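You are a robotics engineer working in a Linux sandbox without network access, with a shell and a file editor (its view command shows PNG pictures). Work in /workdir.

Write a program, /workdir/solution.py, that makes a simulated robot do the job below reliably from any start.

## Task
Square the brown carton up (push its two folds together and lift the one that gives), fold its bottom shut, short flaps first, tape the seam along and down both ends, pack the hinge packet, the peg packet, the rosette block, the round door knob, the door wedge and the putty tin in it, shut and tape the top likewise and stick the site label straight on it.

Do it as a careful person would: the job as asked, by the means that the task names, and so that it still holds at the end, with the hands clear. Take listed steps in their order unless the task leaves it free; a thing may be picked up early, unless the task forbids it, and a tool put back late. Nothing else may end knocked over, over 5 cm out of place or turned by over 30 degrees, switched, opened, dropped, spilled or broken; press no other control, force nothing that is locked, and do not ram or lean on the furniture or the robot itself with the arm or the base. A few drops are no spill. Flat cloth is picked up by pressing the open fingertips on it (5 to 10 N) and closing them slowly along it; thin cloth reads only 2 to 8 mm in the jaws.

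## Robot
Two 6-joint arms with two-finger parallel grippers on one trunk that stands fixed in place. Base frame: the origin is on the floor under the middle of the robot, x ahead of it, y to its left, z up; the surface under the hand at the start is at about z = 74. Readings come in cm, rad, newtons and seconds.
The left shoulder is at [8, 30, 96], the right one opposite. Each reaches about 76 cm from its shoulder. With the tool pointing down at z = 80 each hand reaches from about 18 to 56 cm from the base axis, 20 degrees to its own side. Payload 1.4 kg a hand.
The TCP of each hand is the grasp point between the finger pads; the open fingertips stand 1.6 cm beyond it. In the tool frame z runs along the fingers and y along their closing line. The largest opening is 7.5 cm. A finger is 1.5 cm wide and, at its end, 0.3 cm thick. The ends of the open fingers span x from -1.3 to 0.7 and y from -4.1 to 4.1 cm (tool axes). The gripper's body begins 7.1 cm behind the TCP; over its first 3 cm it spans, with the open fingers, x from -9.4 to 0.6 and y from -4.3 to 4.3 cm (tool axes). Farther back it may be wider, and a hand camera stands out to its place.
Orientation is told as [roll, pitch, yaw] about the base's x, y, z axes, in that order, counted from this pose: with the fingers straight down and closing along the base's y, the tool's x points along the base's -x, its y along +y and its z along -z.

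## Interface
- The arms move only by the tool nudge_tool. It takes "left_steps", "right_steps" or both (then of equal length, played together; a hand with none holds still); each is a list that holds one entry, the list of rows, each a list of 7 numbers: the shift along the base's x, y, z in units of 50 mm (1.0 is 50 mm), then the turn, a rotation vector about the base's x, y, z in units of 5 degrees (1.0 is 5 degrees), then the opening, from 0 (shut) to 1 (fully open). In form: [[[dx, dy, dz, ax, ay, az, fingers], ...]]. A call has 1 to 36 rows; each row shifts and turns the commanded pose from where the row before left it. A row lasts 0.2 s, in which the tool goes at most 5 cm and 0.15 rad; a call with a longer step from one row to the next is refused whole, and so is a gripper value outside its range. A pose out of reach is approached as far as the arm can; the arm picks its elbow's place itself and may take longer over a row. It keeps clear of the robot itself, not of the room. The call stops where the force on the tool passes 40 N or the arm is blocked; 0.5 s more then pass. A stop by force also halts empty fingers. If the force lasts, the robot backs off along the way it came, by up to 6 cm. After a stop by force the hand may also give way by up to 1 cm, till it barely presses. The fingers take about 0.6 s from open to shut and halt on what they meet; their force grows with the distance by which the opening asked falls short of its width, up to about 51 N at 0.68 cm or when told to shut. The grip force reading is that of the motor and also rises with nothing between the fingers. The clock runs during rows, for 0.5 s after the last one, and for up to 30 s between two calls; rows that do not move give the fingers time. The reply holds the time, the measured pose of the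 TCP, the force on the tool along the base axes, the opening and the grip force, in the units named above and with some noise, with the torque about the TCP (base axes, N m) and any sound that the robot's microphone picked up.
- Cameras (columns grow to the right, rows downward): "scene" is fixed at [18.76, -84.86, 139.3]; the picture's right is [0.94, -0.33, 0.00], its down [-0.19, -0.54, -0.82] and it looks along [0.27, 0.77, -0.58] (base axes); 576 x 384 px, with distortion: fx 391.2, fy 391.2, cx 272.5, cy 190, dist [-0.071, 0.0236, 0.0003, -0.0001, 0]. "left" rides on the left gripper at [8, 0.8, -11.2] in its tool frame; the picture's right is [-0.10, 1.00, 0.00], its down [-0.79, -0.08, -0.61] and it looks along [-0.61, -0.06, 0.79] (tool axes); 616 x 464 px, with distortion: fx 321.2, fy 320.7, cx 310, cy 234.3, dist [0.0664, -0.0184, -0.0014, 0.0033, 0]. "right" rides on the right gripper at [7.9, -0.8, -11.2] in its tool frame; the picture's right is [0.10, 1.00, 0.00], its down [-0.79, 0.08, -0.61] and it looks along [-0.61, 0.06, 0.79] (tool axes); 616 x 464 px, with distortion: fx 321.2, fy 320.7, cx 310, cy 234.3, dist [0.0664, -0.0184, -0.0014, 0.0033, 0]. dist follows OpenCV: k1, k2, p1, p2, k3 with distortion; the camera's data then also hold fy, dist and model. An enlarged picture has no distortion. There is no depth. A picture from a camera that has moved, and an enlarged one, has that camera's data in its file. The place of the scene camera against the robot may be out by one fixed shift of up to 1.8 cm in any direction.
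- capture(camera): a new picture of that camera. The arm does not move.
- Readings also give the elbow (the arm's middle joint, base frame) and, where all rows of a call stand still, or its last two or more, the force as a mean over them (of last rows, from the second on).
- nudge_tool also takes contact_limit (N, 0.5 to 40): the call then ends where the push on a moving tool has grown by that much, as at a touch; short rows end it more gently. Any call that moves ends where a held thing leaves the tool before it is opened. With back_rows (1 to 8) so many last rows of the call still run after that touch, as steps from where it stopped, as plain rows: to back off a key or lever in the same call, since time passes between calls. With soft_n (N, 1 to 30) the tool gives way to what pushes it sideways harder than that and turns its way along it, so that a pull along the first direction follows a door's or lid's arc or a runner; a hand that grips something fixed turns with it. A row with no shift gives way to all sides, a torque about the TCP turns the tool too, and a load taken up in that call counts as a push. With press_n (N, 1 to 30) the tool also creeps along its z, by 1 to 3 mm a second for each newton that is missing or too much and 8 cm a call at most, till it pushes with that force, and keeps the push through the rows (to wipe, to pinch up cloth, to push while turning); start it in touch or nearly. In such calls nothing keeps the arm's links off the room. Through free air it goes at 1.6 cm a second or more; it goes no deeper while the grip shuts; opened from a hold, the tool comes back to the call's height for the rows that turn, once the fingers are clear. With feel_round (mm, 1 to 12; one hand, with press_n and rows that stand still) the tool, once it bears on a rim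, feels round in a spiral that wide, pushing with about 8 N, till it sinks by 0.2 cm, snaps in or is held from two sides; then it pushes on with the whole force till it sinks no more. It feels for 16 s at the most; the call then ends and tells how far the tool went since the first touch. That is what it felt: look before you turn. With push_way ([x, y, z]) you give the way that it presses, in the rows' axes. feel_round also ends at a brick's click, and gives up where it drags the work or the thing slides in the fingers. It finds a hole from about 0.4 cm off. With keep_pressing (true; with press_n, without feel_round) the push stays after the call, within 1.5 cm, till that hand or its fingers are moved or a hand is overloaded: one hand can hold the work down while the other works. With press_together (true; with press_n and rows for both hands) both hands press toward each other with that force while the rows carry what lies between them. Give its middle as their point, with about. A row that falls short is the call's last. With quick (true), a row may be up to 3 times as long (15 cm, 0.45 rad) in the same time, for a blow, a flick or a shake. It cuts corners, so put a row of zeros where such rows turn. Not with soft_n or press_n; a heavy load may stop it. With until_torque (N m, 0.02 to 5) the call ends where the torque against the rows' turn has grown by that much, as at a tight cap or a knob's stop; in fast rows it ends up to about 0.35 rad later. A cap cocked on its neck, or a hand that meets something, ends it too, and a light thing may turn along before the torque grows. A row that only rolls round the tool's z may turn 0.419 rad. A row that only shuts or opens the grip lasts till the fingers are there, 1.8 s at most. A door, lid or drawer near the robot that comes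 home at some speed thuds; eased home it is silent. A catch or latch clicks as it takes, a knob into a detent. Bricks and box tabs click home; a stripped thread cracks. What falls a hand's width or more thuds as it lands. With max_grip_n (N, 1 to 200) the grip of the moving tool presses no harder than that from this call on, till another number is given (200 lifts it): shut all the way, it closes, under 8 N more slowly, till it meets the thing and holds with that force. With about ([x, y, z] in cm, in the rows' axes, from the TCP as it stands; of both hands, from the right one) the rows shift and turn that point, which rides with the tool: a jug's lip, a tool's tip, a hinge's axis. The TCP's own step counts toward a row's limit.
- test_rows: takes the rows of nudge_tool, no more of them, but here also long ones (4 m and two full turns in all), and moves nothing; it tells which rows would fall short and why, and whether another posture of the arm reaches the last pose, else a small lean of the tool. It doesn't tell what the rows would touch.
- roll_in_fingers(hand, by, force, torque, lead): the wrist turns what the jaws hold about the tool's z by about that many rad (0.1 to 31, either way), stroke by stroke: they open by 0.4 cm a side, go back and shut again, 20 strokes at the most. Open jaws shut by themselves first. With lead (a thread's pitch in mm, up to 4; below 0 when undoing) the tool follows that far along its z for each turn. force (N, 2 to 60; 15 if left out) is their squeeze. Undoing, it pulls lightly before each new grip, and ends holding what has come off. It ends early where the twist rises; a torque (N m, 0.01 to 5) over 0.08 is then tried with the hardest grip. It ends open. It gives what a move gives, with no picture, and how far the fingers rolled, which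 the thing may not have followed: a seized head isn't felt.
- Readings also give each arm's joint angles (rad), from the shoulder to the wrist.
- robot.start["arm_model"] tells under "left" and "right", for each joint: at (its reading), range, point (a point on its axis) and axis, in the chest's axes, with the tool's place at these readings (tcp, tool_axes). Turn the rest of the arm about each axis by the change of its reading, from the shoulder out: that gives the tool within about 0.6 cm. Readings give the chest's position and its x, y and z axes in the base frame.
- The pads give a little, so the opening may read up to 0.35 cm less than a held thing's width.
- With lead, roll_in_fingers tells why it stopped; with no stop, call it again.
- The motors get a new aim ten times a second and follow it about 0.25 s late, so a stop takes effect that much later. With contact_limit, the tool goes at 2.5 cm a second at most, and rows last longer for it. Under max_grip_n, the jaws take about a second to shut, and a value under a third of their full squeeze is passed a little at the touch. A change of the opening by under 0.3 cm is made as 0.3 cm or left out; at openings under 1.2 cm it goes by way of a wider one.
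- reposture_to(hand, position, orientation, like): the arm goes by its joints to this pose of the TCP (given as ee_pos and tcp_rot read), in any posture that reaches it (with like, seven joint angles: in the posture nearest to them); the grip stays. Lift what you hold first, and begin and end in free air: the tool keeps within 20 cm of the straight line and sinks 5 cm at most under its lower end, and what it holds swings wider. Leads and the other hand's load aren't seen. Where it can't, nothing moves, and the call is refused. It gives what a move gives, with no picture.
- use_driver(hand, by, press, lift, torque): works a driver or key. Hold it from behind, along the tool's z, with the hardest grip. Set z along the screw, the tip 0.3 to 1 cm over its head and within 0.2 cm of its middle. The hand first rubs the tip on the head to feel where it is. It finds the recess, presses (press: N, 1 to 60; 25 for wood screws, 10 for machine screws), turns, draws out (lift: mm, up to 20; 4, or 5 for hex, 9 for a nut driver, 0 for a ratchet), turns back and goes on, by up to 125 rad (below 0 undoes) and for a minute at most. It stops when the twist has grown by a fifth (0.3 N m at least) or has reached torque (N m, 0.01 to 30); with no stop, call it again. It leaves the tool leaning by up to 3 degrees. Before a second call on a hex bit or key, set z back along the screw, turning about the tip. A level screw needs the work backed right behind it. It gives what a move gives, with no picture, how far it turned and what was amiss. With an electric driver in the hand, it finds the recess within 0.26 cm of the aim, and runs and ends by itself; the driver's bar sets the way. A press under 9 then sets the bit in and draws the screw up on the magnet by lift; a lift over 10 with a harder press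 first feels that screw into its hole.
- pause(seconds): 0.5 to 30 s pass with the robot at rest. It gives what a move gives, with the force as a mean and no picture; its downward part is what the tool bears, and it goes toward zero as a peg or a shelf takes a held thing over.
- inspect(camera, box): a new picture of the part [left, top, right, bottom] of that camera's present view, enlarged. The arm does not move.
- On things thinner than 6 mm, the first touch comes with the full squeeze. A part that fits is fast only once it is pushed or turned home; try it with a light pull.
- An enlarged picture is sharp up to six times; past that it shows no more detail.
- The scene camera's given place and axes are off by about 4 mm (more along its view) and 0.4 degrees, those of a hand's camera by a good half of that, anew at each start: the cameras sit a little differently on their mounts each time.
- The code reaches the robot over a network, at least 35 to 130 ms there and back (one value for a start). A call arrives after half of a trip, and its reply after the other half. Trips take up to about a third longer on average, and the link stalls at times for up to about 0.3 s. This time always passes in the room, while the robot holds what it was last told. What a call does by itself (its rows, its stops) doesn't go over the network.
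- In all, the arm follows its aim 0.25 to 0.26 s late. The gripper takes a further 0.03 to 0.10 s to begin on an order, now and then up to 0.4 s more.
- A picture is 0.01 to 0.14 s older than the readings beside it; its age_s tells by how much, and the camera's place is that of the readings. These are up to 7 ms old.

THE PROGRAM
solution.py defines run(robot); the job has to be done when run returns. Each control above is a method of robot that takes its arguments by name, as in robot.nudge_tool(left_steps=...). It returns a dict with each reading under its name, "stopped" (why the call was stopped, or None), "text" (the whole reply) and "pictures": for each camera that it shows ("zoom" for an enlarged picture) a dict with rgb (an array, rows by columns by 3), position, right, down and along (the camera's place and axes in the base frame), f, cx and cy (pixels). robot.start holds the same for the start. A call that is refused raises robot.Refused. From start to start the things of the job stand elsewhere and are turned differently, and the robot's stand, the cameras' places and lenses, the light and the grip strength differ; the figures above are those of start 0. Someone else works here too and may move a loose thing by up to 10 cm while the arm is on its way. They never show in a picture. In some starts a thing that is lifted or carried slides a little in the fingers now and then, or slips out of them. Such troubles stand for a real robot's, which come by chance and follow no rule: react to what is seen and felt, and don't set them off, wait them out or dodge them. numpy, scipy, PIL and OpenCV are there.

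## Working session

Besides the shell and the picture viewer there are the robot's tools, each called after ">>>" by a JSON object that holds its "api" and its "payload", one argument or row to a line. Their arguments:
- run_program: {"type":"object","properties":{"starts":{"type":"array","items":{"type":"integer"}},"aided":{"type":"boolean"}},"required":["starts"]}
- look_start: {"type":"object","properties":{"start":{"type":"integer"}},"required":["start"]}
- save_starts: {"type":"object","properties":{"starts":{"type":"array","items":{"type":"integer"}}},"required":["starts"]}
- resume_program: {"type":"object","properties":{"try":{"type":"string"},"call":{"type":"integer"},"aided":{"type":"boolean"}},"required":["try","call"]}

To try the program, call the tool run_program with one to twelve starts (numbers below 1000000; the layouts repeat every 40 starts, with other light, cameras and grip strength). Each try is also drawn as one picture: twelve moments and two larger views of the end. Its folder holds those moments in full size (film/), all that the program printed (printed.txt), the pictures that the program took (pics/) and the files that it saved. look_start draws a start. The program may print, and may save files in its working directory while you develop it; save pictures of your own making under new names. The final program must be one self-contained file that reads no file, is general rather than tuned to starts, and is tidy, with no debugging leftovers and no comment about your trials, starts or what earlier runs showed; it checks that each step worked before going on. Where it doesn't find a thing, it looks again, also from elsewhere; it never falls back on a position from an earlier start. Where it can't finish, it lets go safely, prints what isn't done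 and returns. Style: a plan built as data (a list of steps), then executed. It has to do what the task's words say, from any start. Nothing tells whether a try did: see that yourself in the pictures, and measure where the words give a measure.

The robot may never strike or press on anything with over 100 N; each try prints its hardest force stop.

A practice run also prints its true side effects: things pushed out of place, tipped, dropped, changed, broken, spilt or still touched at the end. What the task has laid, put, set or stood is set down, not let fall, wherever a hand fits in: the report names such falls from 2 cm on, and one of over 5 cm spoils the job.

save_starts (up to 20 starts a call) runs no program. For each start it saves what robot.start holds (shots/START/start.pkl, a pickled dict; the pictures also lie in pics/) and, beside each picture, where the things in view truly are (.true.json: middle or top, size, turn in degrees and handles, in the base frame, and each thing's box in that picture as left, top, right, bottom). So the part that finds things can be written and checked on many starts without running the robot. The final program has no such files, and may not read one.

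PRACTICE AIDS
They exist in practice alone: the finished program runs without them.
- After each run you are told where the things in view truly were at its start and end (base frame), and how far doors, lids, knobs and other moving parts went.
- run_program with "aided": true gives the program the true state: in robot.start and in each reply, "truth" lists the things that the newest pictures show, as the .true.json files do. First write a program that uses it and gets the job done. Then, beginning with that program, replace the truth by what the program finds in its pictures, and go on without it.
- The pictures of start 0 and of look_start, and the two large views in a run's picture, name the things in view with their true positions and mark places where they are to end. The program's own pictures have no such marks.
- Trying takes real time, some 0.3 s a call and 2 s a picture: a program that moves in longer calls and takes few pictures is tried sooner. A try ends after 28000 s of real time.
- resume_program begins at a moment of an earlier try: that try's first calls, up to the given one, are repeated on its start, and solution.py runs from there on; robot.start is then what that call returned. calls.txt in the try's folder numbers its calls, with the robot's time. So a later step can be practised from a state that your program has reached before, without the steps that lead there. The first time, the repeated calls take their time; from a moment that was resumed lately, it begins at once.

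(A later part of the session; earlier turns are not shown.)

```bash
cd /workdir && ls src dev && wc -l src/*.py && cat dev/x2.py && cat dev/s.sh dev/l.sh dev/t.sh dev/b.sh
```

```text
dev:
aid.py
b.sh
ba.py
bb.py
bc.py
c.sh
c1.py
cal_test.py
col.py
d.sh
dry.py
dv.py
e1.py
e10.py
e11.py
e12.py
e13.py
e14.py
e2.py
e3.py
e4.py
e5.py
e6.py
e7.py
e8.py
e9.py
ed.py
geo.py
l.sh
last.sh
lay.py
lays.py
lib.py
mk.sh
off.py
p.sh
r.py
s.sh
s1.py
s2.py
s3.py
s3_old.py
sq.py
sq2.py
t.sh
t1.py
tn.py
truth.py
v.sh
x1.py
x2.py
x3.py
x4.py
x5.py

src:
a_base.py
b_calib.py
c_room.py
d_fit.py
d_see.py
e_carton.py
f_turn.py
g_tape.py
h_pack.py
i_label.py
   340 src/a_base.py
   208 src/b_calib.py
   275 src/c_room.py
   139 src/d_fit.py
   181 src/d_see.py
   281 src/e_carton.py
    62 src/f_turn.py
   256 src/g_tape.py
   211 src/h_pack.py
   140 src/i_label.py
  2093 total
STRIP = [(take_gun, REVERSED), (lay_tape,), (cut_tape,), (lay_gun_by,)]
SEAM = [(fold_long_flaps,), *STRIP, (turn_round,), (hold_down,), *STRIP]
def run(robot): dev_play(robot, [(calibrate,), (take_stock,), (park_gun,), (clear_work_place,), (bring_carton,), (square_up,), (stand_up,), (true_up,), (fold_short_flaps, 153, 3), *SEAM, (lay_over,), (stand_up,), *[(pack_one,)] * 6, (fold_short_flaps, 138, 30), *SEAM, (take_label,), (lay_label,), (press_label,), (make_room_for_gun,), (return_gun,)])
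#!/bin/bash
cd /workdir/runs; n=${1:-$(ls | tail -1 | cut -c1-3)}; for d in ${n}_*; do echo "$d $(grep '^==' $d/log.txt | tail -1) $(grep -h 'FAILED\|RETRY' $d/log.txt | cut -c1-200)"; done
#!/bin/bash
# dev/l.sh [run number] [from pattern] : logs of the last run
cd /workdir/runs; n=${1:-$(ls | tail -1 | cut -c1-3)}; for d in ${n}_*; do echo "#### $d"; if [ -n "$2" ]; then sed -n "/$2/,\$p" $d/log.txt; else cat $d/log.txt; fi | grep -v '^   !! t=[0-9]* heard: rip || *$' | cut -c1-${W:-230}; done
#!/bin/bash
# compact tape log
cd /workdir/runs; n=${1:-$(ls | tail -1 | cut -c1-3)}; for d in ${n}_start${2:-*}; do echo "#### $d"; sed -n '/take_gun/,$p' $d/log.txt | grep -v "seen gun\|<swivel\|<taken\|<over\|<laid\|<cut\|== .*take_gun" | sed 's/ skew=.*//; s/t=.*roller/r/; s/ P \[.*//; s/   !! t=[0-9]* heard://; s/ || $//' | cut -c1-130 | awk '/^\[ ?-?[0-9]/{printf " read %s",$0; next}/^ (rip|snap)/{printf "%s",$0; next}{printf "\n%s",$0}' | tr -s ' '; done
#!/bin/bash
cd /workdir; cat src/*.py dev/aid.py dev/truth.py "$@" > solution.py; python3 -m py_compile solution.py
```

```bash
cd /workdir && cat src/e_carton.py
```

```text
# ---------------------------------------------------------------- making up the carton

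def reach(hand, poses):
    return min(joints(hand, *pose[:2])[1] for pose in poses)


def first_in_reach(hand, options, poses_of):
    """The first option whose poses are well within reach, or else the best one."""
    return max(options, key=lambda option: min(0.15, reach(hand, poses_of(option))))


def squaring_place(bot):
    """Where the flat carton leaves the right hand room beside the feeder and the left one room before the robot."""
    flat = bot.things['carton']
    least = max(45.0, bot.known['edges'][0] + 16.7 + 7 * sin(max(flat.yaw, 0)))
    return vec(max(flat.place[0], least), min(flat.place[1], max(1.0, bot.things['feeder'].centre[1] + 39)), TABLE)


def shove_right(bot):
    """Two left fingertips push the flat carton by its left fold, on a curve that takes out some of its turn."""
    def plan():
        flat, blocks = bot.things['carton'], blocks_of(bot, 'carton')
        fold = flat.place + (LONG + SHORT + 1.3) * flat.axes[:, 1] + 0.3 * Z

        def merit(option):
            p, R = option
            return min(0.3, *(room(body('left', joints('left', p + up * Z, R)[0], 6), blocks) for up in (0, 2, 4))) + \
                10 * min(0.1, reach('left', [(p + 5 * Z, R)]))

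        tools = [turn(Z, flat.yaw) @ turn(X, roll) @ rpy(0, 0, -90) for roll in (-20, -12, -5)]
        p, R = max(((tip(fold + aside * flat.axes[:, 2], R), R) for aside in (0, 1, -1) for R in tools), key=merit)
        return dict(left=(p + 5 * Z, R, 0.8)), flat, p, R

    _, flat, p, R = approach(bot, 'carton', plan)
    bot.go('left', (p,), step=1.2, settle=2)
    way, place, yaw = [], flat.place, flat.yaw
    while place[1] > squaring_place(bot)[1] + 0.5:
        place, yaw = place - turn(Z, yaw) @ Y, yaw - np.clip(yaw, -0.8, 0.8)
        F = turn(Z, yaw - flat.yaw)
        way.append((place + F @ (p - 0.7 * flat.axes[:, 1] - flat.place), F @ R))
    show(bot, 'low', ['left']); bot.look('right')
    bot.go('left', *way, step=1, settle=1)
    show(bot, 'far', ['left']); bot.look('right'); spy(bot, 'far')
    bot.go('left', (bot.left.aim[0] + Y + 5 * Z,))
    bot.things['carton'] = flat.but(place=place, yaw=yaw)


def shove_ahead(bot):
    """A left fingertip pushes the flat carton away from the robot by the middle of its near edge."""
    def plan():
        flat = bot.things['carton']
        R = turn(Z, flat.yaw) @ turn(Y, -8) @ rpy(0, 0, -90)
        p = tip(flat.place + (WALL + FLAP + 1.5) * flat.axes[:, 2] + 0.4 * Z, R)
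        return dict(left=(p + 5 * Z, R, 1)), flat, p

    _, flat, p = approach(bot, 'carton', plan)
    ahead, distance = -flat.axes[:, 2], squaring_place(bot)[0] - flat.place[0]
    bot.go('left', (None, None, 0), (p,), step=1.2, settle=2)
    show(bot, 'low', ['left'])
    bot.go('left', (p + (distance + 1.2) * ahead,), step=1, settle=1)
    show(bot, 'far', ['left']); bot.look('right'); spy(bot, 'far')
    bot.go('left', (p + distance * ahead + 5 * Z,), step=2)
    bot.things['carton'] = flat.but(place=flat.place + distance * ahead)


def bring_carton(bot):
    """Slides the flat carton to where both hands have room to work on it."""
    for _ in range(4):
        ahead, right = np.abs(squaring_place(bot) - bot.things['carton'].place)[:2]
        if ahead < 1 and right < 3.5:
            return
        (shove_ahead if right < 3.5 else shove_right)(bot)
        find(bot, 'carton')
    raise Trouble('the flat carton is out of the way of the hands')


def prong(flat, angle, R, depth, push=0.0, down=0.0):
    """The pose at which the lower of the open right fingers bears the right fold, raised by an angle."""
    right = -flat.axes[:, 1]
    up, out = right * cos(angle) + Z * sin(angle), right * sin(angle) - Z * cos(angle)
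    hinge = flat.place + (LONG + SHORT * sin(flat.skew)) * right + CARD * Z
    corner = hinge + CARD * out + 2 * SHORT * up + 2 * flat.axes[:, 2]
    slope = max(angle, 60)
    return tip(corner - depth * (right * cos(slope) + Z * sin(slope)) + 2.5 * R[:, 1], R), R, 5 / 7.5, -push * right - down * Z


def on_ledge(flat, lean, out, z):
    """The pose of the shut left fingers at the ledge where the lower long flap of the flat carton stands out."""
    R = turn(Z, flat.yaw) @ turn(Y, -lean) @ rpy(0, 0, -90)
    p = flat.place - (1.5 + SHORT * sin(flat.skew)) * flat.axes[:, 1] + (WALL + FLAP + 0.15 + out) * flat.axes[:, 2]
    return tip(level(p, z), R), R


def press_ledge(bot, flat):
    """Feels for the table, goes in just over the lower flap till it meets the upper one, presses down and leans back."""
    def stage(lean, out, z, push=NONE):
        return *on_ledge(flat, lean, out, z), 0, push

    bot.go('left', stage(18, 1.3, TABLE), stage(18, 1.3, TABLE, -3 * Z), step=0.4, rest=1)
    table = bot.left.tips()[2]
    bot.go('left', stage(18, 1.3, table + 0.8), stage(18, 0.9, table + 0.7), step=0.5, settle=2)
    bot.go('left', stage(18, -0.7, table + 0.7), step=0.5, settle=1)
    note('ledge', table - TABLE, bot.left.tips()[2] - table)
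    bot.go('left', stage(18, -0.7, table + 0.35, -5 * Z), step=0.3)
    note('pressed', bot.left.tips()[2] - table)
    bot.go('left', stage(33, -0.8, table + 0.4, -10 * Z - 2 * flat.axes[:, 2]), turn_step=0.07)
    note('leaned', bot.left.tips()[2] - table)


def square_up(bot):
    """Pushes the right fold of the flat carton toward the left one, lifts it and bends the walls past square.

    A left fingertip holds the other side down, by the ledge where the lower long flap stands out.
    """
    def plan():
        flat = bot.things['carton']
        right, start = -flat.axes[:, 1], 90 + flat.skew
        forks = [turn(Z, flat.yaw) @ turn(X, 30) @ rpy(0, pitch) for pitch in range(-12, -56, -6)]
        RR = first_in_reach('right', forks, lambda R: [prong(flat, angle, R, 2.2) for angle in (40, 90, 139)])
        fold = prong(flat, start, RR, 0.2 + start / 20)[0]
        return dict(left=(*on_ledge(flat, 18, 1.3, TABLE + 6), 1), right=(fold + 1.5 * right + 6 * Z, RR, 1)), flat, fold

    hover, flat, fold = approach(bot, 'carton', plan)
    right, start, R = -flat.axes[:, 1], 90 + flat.skew, hover['right'][1]
    bot.move([(*hover['left'][:2], 0), on_ledge(flat, 18, 1.3, TABLE + 1)], [(*hover['right'][:2], 5 / 7.5), (fold + 1.5 * right,)], step=1.2, settle=2)
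    press_ledge(bot, flat)
    bot.go('right', (fold,), (None, None, None, -4 * right), step=0.6)
    bot.go('right', *[prong(flat, angle, R, 0.2 + angle / 20, 4.5 - angle / 25) for angle in line(start, 40, 5)], step=0.8)
    spy(bot, '40')
    bot.go('right', *[prong(flat, angle, R, 2.2, 2.5) for angle in (55, 72, 90)], step=1.5)
    spy(bot, '90')
    bot.go('right', *[prong(flat, angle, R, 2.2, 2, down) for angle, down in ((105, 1), (120, 2), (132, 4), (139, 5))], step=1.5, rest=2)
    spy(bot, '139')
    bot.go('right', *[prong(flat, angle, R, 2.2) for angle in (125, 110, 95, 80)], step=1)
    p = prong(flat, 72, R, 1.2)[0]
    bot.move([(None, None, None, NONE), on_ledge(flat, 33, 1.5, TABLE + 3.5)], [(p,), (p + 3 * right + 5 * Z,)], step=2)
    bot.things['carton'] = flat.but(place=flat.place + (SHORT * sin(flat.skew) + 1.5) * right, skew=-10.0)
    require(find(bot, 'carton', 'skew').skew > -30, 'the carton has not stayed open')


def pinch(bot, *hands):
    """Shuts the fingers on a flap; where they halt early, they get a second and a third go."""
    for _ in range(3):
        bot.move(**{h: [(None, None, 0)] for h in hands}, rest=2)
        loose = [h for h in hands if bot.arm[h].opening > 0.6]
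        if not loose:
            break
        note('loose', bot.left.opening, bot.right.opening)
        bot.move(**{h: [(None, None, min(1, bot.arm[h].opening / 7.5 + 0.15))] for h in loose}, rest=1)
    require(all(0.1 < bot.arm[h].opening < 1.2 for h in hands), 'a flap is not in the fingers')


def stand_up(bot):
    """Takes the lying carton by the flap of its roof and stands it on the far end, at the work place."""
    box = bot.things['carton']
    up, along, toward = box.axes.T
    depth = WALL + 0.35 if box.lower[0] > 45 else WALL + FLAP + 0.15

    def tool(angle, yaw):
        F = turn(Z, yaw) @ turn(Y, angle)
        return frame(F @ vec(cos(50), -sin(50), 0), F @ Z)

    start = box.centre + (SHORT + 0.1) * (up * cos(box.skew) + along * sin(box.skew)) + 10.9 * toward + 4 * along
    end = bot.known['work place'] + vec(SHORT + 0.1, 4, 0)
    first = max((20, 24, 28, 32), key=lambda angle: min(0.3, clearance(bot, 'left', (start + 4.8 * toward, tool(angle, box.yaw)), 5, [])))

    def stage(angle, lift=0.0):
        share = max(0, angle - first) / (90 - first)
        height = TABLE + (10.9 + depth) * sin(angle) + (start[2] - TABLE) * cos(angle) * (0.93 if share else 1) + lift
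        return level((start - 1.5 * toward) * (1 - share) + end * share, height), tool(max(angle, first), box.yaw * (1 - share))

    travel(bot, left=(start + 4.8 * toward, tool(first, box.yaw), 0.7))
    bot.go('left', (start,), step=2)
    spy(bot, 'at')
    bot.go('left', (start + 2 * Z, None, 0.45), stage(first - 4, 1.2), step=1, rest=1)
    spy(bot, 'lifted')
    pinch(bot, 'left')
    spy(bot, 'pinch')
    bot.go('left', *[stage(angle) for angle in (first + 8, 45, 60, 75)], stage(86, 1), step=2)
    bot.go('left', stage(90, -0.3), step=1, settle=1)
    spy(bot, 'down')
    bot.go('left', (None, None, 0.8), rest=3)
    p, R = bot.left.aim
    bot.go('left', (p + vec(-0.7, 2, 5), turn(Y, -20) @ R), (p + vec(-10, 16, 7), turn(Y, -25) @ R), step=1.5)
    bot.things['carton'] = box.but(place=bot.known['work place'], yaw=0.0, pitch=0.0)
    find(bot, 'carton', 'skew')


def true_up(bot):
    """Pinches both short flaps, racks the walls past square and back, and breaks the creases of these flaps."""
    box, place = bot.things['carton'], bot.known['work place']
    height = box.centre[2] + 10.6

    def grip(hand, place, yaw, skew, up=0.0):
        return level(place + turn(Z, yaw) @ Y * LONG * SIDE[hand], height + up), rpy(0, -33, yaw + skew)

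    def bent(hand, roll):
        (p, R), F = grip(hand, place, 0, 0), turn(X, roll)
        crease = level(p, box.centre[2] + WALL - 0.2)
        return crease + F @ (p - crease), F @ R

    travel(bot, **{h: (*grip(h, box.place, box.yaw, box.skew, 6), 1) for h in HANDS})
    bot.both(lambda h: [grip(h, box.place, box.yaw, box.skew)], step=2.5)
    pinch(bot, *HANDS)
    bot.both(lambda h: [grip(h, place, -15, 45)])
    spy(bot, 'racked')
    bot.both(lambda h: [(*grip(h, place, 0, 0), 0, -2.5 * Z)], settle=0)
    for side in (1, -1):
        bot.both(lambda h: [bent(h, side * angle * (1 if SIDE[h] == side else 0.7)) for angle in (14, 28, 40, 20, 0)], step=1.5)
        spy(bot, 'creased')
    bot.both(lambda h: [(None, None, 0.6, NONE)], rest=2)
    bot.both(lambda h: [grip(h, place, 0, 0, 6)])
    bot.things['carton'] = box.but(place=place, yaw=0.0, skew=0.0, upper=(15, 15, 0, 0))
    require(abs(find(bot, 'carton', 'skew').skew) < 9, 'the carton is not square')


def fold_short_flaps(bot, depth, hold):
    """Folds both short flaps at once, far enough past shut that they spring back to lie level."""
    box = bot.things['carton']

    def stage(hand, angle, push=0.0, away=0.0):
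        out = box.axes[:, 1] * SIDE[hand]
        R = end_on(out, np.interp(angle, [0, 90, 130, 160], [50, 45, 35, 12]))
        face = out * cos(angle) + Z * sin(angle)
        p = box.centre + out * (LONG + 0.15 + away) + Z * (WALL - 0.2) + 6.2 * (Z * cos(angle) - out * sin(angle))
        return tip(p, R), R, 1, -push * face

    travel(bot, **{h: stage(h, 0, away=3)[:3] for h in HANDS})
    bot.both(lambda h: [stage(h, angle, 5.5 * min(1, angle / 45)) for angle in np.linspace(10, depth, 10)], step=1.5)
    bot.wait(hold)
    spy(bot, 'over')
    bot.both(lambda h: [stage(h, angle) for angle in (130, 110, 90, 70, 45)], step=1.5)
    bot.things['carton'] = box.but(upper=(88, 88, 0, 0))
    require(min(find(bot, 'carton', 'skew', 'short flaps').upper[:2]) > 80, 'the short flaps have sprung back')


def fold_long_flaps(bot):
    """Bends both long flaps by their ends. The right fingers come to lie on the near flap, which frees the left hand
    to straddle the seam and hold both flaps shut."""
    box = bot.things['carton']
    goal = box.but(place=taping_place(bot), yaw=0.0, skew=0.0, upper=[90] * 4)

    def stage(hand, angle, opening, push=0.0, share=1.0, back=0.0, up=0.0, roll=None, tilt=0.0):
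        F = turn(Z, box.yaw + (goal.yaw - box.yaw) * share)
        out, side = F @ Y * SIDE[hand], -F @ X * SIDE[hand]
        lean, end, radius = {'left': (72, 9.8, 5.6), 'right': (60, 8.5, 6.0)}[hand]
        face = side * cos(angle) + Z * sin(angle)
        R = turn(np.cross(side, Z), angle if roll is None else roll) @ end_on(out, lean + tilt)
        p = box.centre + (goal.place - box.place) * share + Z * (WALL + 0.15) + side * SHORT + out * (end + back)
        p = p + (radius + up) * (Z * cos(angle) - side * sin(angle)) + CARD / 2 * face
        return tip(p, R), R, opening / 7.5, -push * face

    def straddle(angle, push=0.0, up=0.0):
        R = end_on(Y, 40)
        p = goal.centre + 8.5 * Y + Z * (WALL + CARD + 6.3 * cos(angle) + up)
        return tip(p, R), R, 2 * (SHORT + 0.1 - 6.3 * sin(angle)) / 7.5, -push * Z

    travel(bot, **{h: stage(h, 0, 6, share=0, back=4, up=2, roll=15 * (h == 'right'))[:3] for h in HANDS})
    bot.both(lambda h: [stage(h, 0, 6, share=0)], settle=1)
    pinch(bot, *HANDS)
    spy(bot, 'pinch')
    bot.both(lambda h: [stage(h, angle, 0, push, share) for angle, push, share in
                        ((0, 0, 0.4), (12, 4, 0.5), (24, 6, 0.6), (36, 6, 0.8), (48, 5, 1))], step=1.5)
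    spy(bot, '48')
    bot.go('left', stage('left', 58, 0, 7, roll=56), stage('left', 68, 0, 8, roll=58), step=1.5)
    spy(bot, 'near')
    bot.go('right', stage('right', 56, 0, 7), stage('right', 63, 0, 10), step=1.5)
    spy(bot, 'trap')
    bot.move([stage('left', 63, 1.0, roll=56), stage('left', 63, 1.0, back=3, roll=50, tilt=2)], [stage('right', 63, 0, 13)], step=1.2)
    spy(bot, 'out')
    bot.go('left', stage('left', 35, 3, back=3, up=4, roll=15, tilt=-15), straddle(60, up=4.5), step=3)
    bot.go('left', straddle(60, up=0.8), straddle(62, 6), straddle(66, 14), step=1)
    spy(bot, 'straddle')
    bot.go('right', stage('right', 63, 0.9, 2), stage('right', 63, 0.9, back=4.5), stage('right', 50, 0.9, back=6, up=3, tilt=-8), step=1.5)
    spy(bot, 'right out')
    bot.go('left', straddle(73, 15), straddle(81, 16), straddle(90, 19), step=1)
    bot.things['carton'] = goal
    require(min(find(bot, 'carton', 'skew', 'long flaps', hands=['right']).upper[2:]) > 75, 'the long flaps are not shut')
    bot.things['carton'] = bot.things['carton'].but(upper=[90] * 4)
```

```bash
cd /workdir && cat src/a_base.py
```

```text
"""Makes up a flat carton, packs it, tapes it shut and labels it, with two arms.

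Lengths are in cm, angles in degrees (joint angles in rad), forces in N; all in the base frame.
"""
import re
from functools import cache

import cv2
import numpy as np
from scipy.sparse import coo_matrix
from scipy.sparse.csgraph import connected_components
from scipy.spatial.distance import cdist
from scipy.spatial.transform import Rotation

TABLE = 74.0
HANDS = ('left', 'right')
SIDE = {'left': 1.0, 'right': -1.0}
X, Y, Z = np.eye(3)
NONE = np.zeros(3)
DOWN = np.diag([-1.0, 1.0, -1.0])


class Trouble(Exception):
    """A step did not give what it should."""


def require(condition, message):
    if not condition:
        raise Trouble(message)


# ---------------------------------------------------------------- geometry

def vec(*values):
    return np.array(values, float)


def norm(v):
    return np.linalg.norm(v, axis=-1)


def unit(v):
    return np.asarray(v, float) / norm(v)


def sin(degrees):
    return np.sin(np.radians(degrees))


def cos(degrees):
    return np.cos(np.radians(degrees))


def wrap(degrees, period=360):
    return (degrees + period / 2) % period - period / 2


def heading(v):
    return np.degrees(np.arctan2(v[1], v[0]))


def level(p, z):
    return vec(p[0], p[1], z)


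def spin(v):
    """Rotation matrix of a rotation vector."""
    return cv2.Rodrigues(np.asarray(v, float))[0]


def rotvec(R):
    return Rotation.from_matrix(R).as_rotvec()


def turn(axis, degrees):
    return spin(unit(axis) * np.radians(degrees))


def rpy(roll=0.0, pitch=0.0, yaw=0.0):
    """Tool axes, counted from fingers down; a negative pitch points them ahead."""
    return turn(Z, yaw) @ turn(Y, pitch) @ turn(X, roll) @ DOWN


def frame(z, y):
    x = unit(np.cross(y, z))
    return np.column_stack([x, np.cross(unit(z), x), unit(z)])


def tip(p, R):
    """The TCP for fingertips at p."""
    return p - 1.6 * R[:, 2]


# ---------------------------------------------------------------- the arms

LIMITS = np.array([[-2.58, 3.01], [-1.53, 2.05], [0.04, 3.05], [-1.53, 1.53], [0.04, 3.10], [-2.05, 2.05]])
STIFFNESS = vec(80, 80, 80, 11, 10, 10)
SLACK = vec(0.007, 0.020, 0.017, 0.017, 0.013, 0.013)
WRIST = vec(4.4, 0, 16.63)


def chain(hand, q):
    """Tool position and axes, and each joint's point and axis, at the joint angles q."""
    s = SIDE[hand]
    axes = [-s * Z, Y, Y, Y, s * X, s * Z]
    links = [vec(6, 30 * s, 96), 2 * X, 26.4 * Z, vec(24.5, 0, 6.0), -7.4 * Z, NONE]
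    p, R, points, ways = NONE, np.eye(3), [], []
    for link, axis, angle in zip(links, axes, q - vec(0, 0, 1, 1, 1, 0) * np.pi / 2):
        p = p + R @ link
        points.append(p)
        ways.append(R @ axis)
        R = R @ spin(axis * angle)
    R = R @ DOWN
    return p + R @ WRIST, R, np.array(points), np.array(ways)


def joints(hand, p, R):
    """Joint angles for a tool pose, and their least distance from a limit (below 0: out of reach)."""
    s = SIDE[hand]
    w = p - R @ WRIST - vec(6, 30 * s, 96)
    azimuth = np.arctan2(w[1], w[0])
    L = spin(-azimuth * Z) @ R
    side = np.arcsin(np.clip(L[1, 2], -1, 1))
    pitch = (np.arctan2(-L[2, 2], L[0, 2]) + 2.0) % (2 * np.pi) - 2.0
    M = (spin((pitch - np.pi / 2) * Y) @ spin(side * X)).T @ L @ DOWN
    r, h = np.hypot(w[0], w[1]) - 2 - 7.4 * np.cos(pitch), w[2] + 7.4 * np.sin(pitch)
    d, upper, lower = np.hypot(r, h), 26.4, np.hypot(24.5, 6.0)
    bend = np.arccos(np.clip((d * d - upper ** 2 - lower ** 2) / (2 * upper * lower), -1, 1))
    shoulder = np.arctan2(r, h) - np.arctan2(lower * np.sin(bend), upper + lower * np.cos(bend))
    elbow = bend + np.arctan2(6.0, 24.5)
    q = vec(-s * azimuth, shoulder, elbow, pitch - shoulder - elbow + np.pi / 2, np.pi / 2 + s * side,
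            s * np.arctan2(M[1, 0], M[0, 0]))
    return q, min(np.min(q - LIMITS[:, 0]), np.min(LIMITS[:, 1] - q), (upper + lower - d) / 5)


def read_pose(reading, hand):
    return np.array(reading[hand + '_ee_pos']), rpy(*np.degrees(reading[hand + '_tcp_rot']))


class Arm:
    """One arm: where it is meant to be, and the command that brings its soft joints there."""

    def __init__(self, hand, reading):
        self.hand = hand
        self.offset, self.mount, self.table = np.zeros(6), np.zeros(6), None
        self.point = 1.2 * Z
        self.load = (0.0, NONE)
        self.held = np.zeros((0, 4))
        self.astray = False
        self.grip = min(1.0, reading[hand + '_opening'] / 7.5)
        self.read(reading)
        self.restart()

    def read(self, reading):
        self.read_at = read_pose(reading, self.hand)
        self.opening = reading[self.hand + '_opening']

    def restart(self):
        """After a stop the robot's command is its present pose."""
        self.sent, self.aim = self.read_at, self.pose()
        self.way, self.bias, self.push = np.zeros(6), np.zeros(6), NONE

    def angles(self):
        return joints(self.hand, *self.read_at)[0] + self.offset

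    def pose(self):
        return chain(self.hand, self.angles())[:2]

    def tips(self):
        p, R = self.pose()
        return p + 1.6 * R[:, 2]

    def idle(self):
        """The opening for a way through free air."""
        return 0 if len(self.held) else 1

    def levers(self, q, point):
        p, R, points, axes = chain(self.hand, q)
        return np.cross(axes, p + R @ point - points) / 100

    def felt(self):
        """The hand's push on its work, from how far the joints trail their command."""
        q = self.angles()
        lag = joints(self.hand, *self.sent)[0] + self.offset - q - SLACK * self.way
        torque = STIFFNESS * lag - self.levers(q, self.load[1])[:, 2] * self.load[0]
        weight = 1 / (STIFFNESS * SLACK + 0.2)
        return np.linalg.lstsq(self.levers(q, self.point) * weight[:, None], torque * weight, rcond=None)[0]

    def command(self, q, push):
        """The pose to ask for; where a joint meets its limit, the others keep the work point in place."""
        torque = self.levers(q, self.point) @ push + self.levers(q, self.load[1])[:, 2] * self.load[0]
        wish = q - self.offset + SLACK * self.way + self.bias + torque / STIFFNESS
        held = np.clip(wish, LIMITS[:, 0], LIMITS[:, 1])
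        if np.any(held != wish):
            levers = self.levers(q, self.point).T
            held[:3] += np.linalg.lstsq(levers[:, :3], levers @ (wish - held), rcond=0.08)[0]
        return chain(self.hand, held)[:2]


def swing(hand, start, end, lift=0.0):
    """Waypoints from one pose to another, evenly through the joints."""
    q0, q1 = joints(hand, *start)[0], joints(hand, *end)[0]
    count = int(np.abs(q1 - q0).max() / 0.12) + 1
    way = []
    for share in np.arange(1, count + 1) / count:
        p, R = chain(hand, q0 + (q1 - q0) * share)[:2]
        way.append((p + Z * lift * np.sin(np.pi * share), R))
    return way


def finely(poses, stages):
    """The stages, with as many between them as keep every row within the robot's longest step."""
    fine = []
    for stage in stages:
        steps = [(p - p0, rotvec(R @ R0.T)) for (p0, R0, *_), (p, R, _) in zip(poses, stage)]
        count = max(int(max(norm(shift) / 4.9, norm(angle) / 0.147)) + 1 for shift, angle in steps)
        fine += [[(p - shift * rest, spin(-angle * rest) @ R, opening) for (p, R, opening), (shift, angle) in zip(stage, steps)]
                 for rest in np.arange(count)[::-1] / count]
        poses = stage
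    return fine


def rows_of(start, goals):
    return [np.r_[(p - p0) / 5, np.degrees(rotvec(R @ R0.T)) / 5, opening].tolist()
            for (p0, R0, *_), (p, R, opening) in zip([start, *goals], goals)]


class Bot:
    """The robot, with its readings and pictures put right by what the survey has found."""

    def __init__(self, robot):
        self.robot = robot
        self.arm = {h: Arm(h, robot.start) for h in HANDS}
        self.left, self.right = self.arm['left'], self.arm['right']
        self.heard = ''
        self.known = {}
        self.things = {}

    def take(self, reply):
        for arm in self.arm.values():
            arm.read(reply)
        self.heard += ' '.join(line for line in reply['text'].split('\n') if 'heard' in line)
        return reply

    def wait(self, seconds):
        self.take(self.robot.pause(seconds=seconds))

    def send(self, goals, **options):
        """Plays (position, axes, opening) goals for each hand; False if a touch or a block has cut them short."""
        arms, todo, mishaps = [self.arm[h] for h in goals], list(zip(*goals.values())), 0
        while todo:
            todo = finely([arm.sent for arm in arms], todo)
            size = int(np.ceil(len(todo) / np.ceil(len(todo) / 36)))
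            rows = {arm.hand + '_steps': [rows_of(arm.sent, part)] for arm, part in zip(arms, zip(*todo[:size]))}
            reply = self.take(self.robot.nudge_tool(**rows, **options))
            short = 'out of reach' in reply['text']
            cut = re.search(r'row (\d+)', reply['stopped'] or reply['text']) if reply['stopped'] or short else None
            size = min(size, int(cut[1])) if cut else size
            for arm, (p, R, opening) in zip(arms, todo[size - 1]):
                arm.sent, arm.grip = arm.read_at if reply['stopped'] else (p, R), opening
                if short and f'{arm.hand} hand out of reach' in reply['text']:
                    arm.sent, arm.astray = arm.command(arm.angles(), arm.push), True
            mishaps += bool(cut)
            if mishaps > 8 or reply['stopped'] and 'left the tool' not in reply['stopped']:
                for arm in arms:
                    arm.restart()
                return False
            todo = todo[size - bool(reply['stopped']):]
        return True

    def move(self, left=None, right=None, step=3.0, turn_step=0.11, rest=0, settle=0, **options):
        """Straight legs through waypoints (position, axes, opening, push); None keeps a value."""
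        ways = {h: way for h, way in zip(HANDS, (left, right)) if way is not None}
        goals = {h: [] for h in ways}
        now = {h: (*self.arm[h].aim, self.arm[h].grip, self.arm[h].push) for h in ways}
        q = {h: joints(h, *self.arm[h].aim)[0] for h in ways}
        for k in range(max(len(way) for way in ways.values())):
            given = {h: (*(way[k] if k < len(way) else ()), *[None] * 4) for h, way in ways.items()}
            to = {h: [old if new is None else new for old, new in zip(now[h], given[h])] for h in ways}
            legs = {h: (to[h][0] - now[h][0], rotvec(to[h][1] @ now[h][1].T), to[h][3] - now[h][3]) for h in ways}
            count = max(int(max(norm(shift) / step, norm(angle) / turn_step, norm(push) / 2.5) - 1e-6) + 1
                        for shift, angle, push in legs.values())
            for h, (shift, angle, push) in legs.items():
                arm = self.arm[h]
                for share in np.arange(1, count + 1) / count:
                    ahead = self.solve(h, now[h][0] + shift * share, spin(angle * share) @ now[h][1], to[h][2])
                    arm.way = np.clip(arm.way + (ahead - q[h]) / 0.002, -1, 1)
                    q[h] = ahead
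                    goals[h].append((*arm.command(ahead, now[h][3] + push * share), to[h][2]))
            now = to
        for h in ways:
            goals[h] += goals[h][-1:] * rest
            self.arm[h].aim, self.arm[h].push = tuple(now[h][:2]), now[h][3]
        done = self.send(goals, **options)
        require(done or 'contact_limit' in options, 'a move was stopped')
        for _ in range(settle if done else 0):
            self.settle(ways)
        return done

    def regain(self):
        """In free air: gives a hand whose command is no longer known exactly a new one."""
        for arm in self.arm.values():
            if arm.astray and not norm(arm.push):
                p, R = arm.sent
                try:
                    self.take(self.robot.reposture_to(hand=arm.hand, position=p.tolist(),
                                                      orientation=Rotation.from_matrix(R @ DOWN).as_euler('xyz').tolist()))
                    arm.astray = False
                except self.robot.Refused:
                    pass

    def solve(self, hand, p, R, opening):
        q, margin = joints(hand, p, R)
        require(margin > -0.12, f'the {hand} hand cannot reach {np.round(p)}')
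        return q

    def settle(self, hands):
        """Takes out what friction has left between the aim and the readings."""
        goals = {}
        for h in hands:
            arm = self.arm[h]
            p, R = arm.pose()
            if norm(p - arm.aim[0]) > 0.12 or norm(rotvec(R @ arm.aim[1].T)) > 0.02:
                q = joints(h, *arm.aim)[0]
                gap = np.clip(q - arm.angles(), -0.05, 0.05)
                off = np.abs(gap) > 0.0015
                arm.bias = arm.bias + off * gap * np.where(gap * arm.way > 0, 0.9, 0.4)
                arm.way = np.where(off, np.sign(gap), arm.way)
                goals[h] = [(*arm.command(q, arm.push), arm.grip)] * 2
        if goals:
            require(self.send(goals), 'a move was stopped')

    def go(self, hand, *way, **options):
        return self.move(**{hand: way}, **options)

    def both(self, way_of, **options):
        return self.move(*(way_of(h) for h in HANDS), **options)

    def look(self, hand):
        return View(hand, self.robot.capture(camera=hand)['pictures'][hand], self.arm)
```

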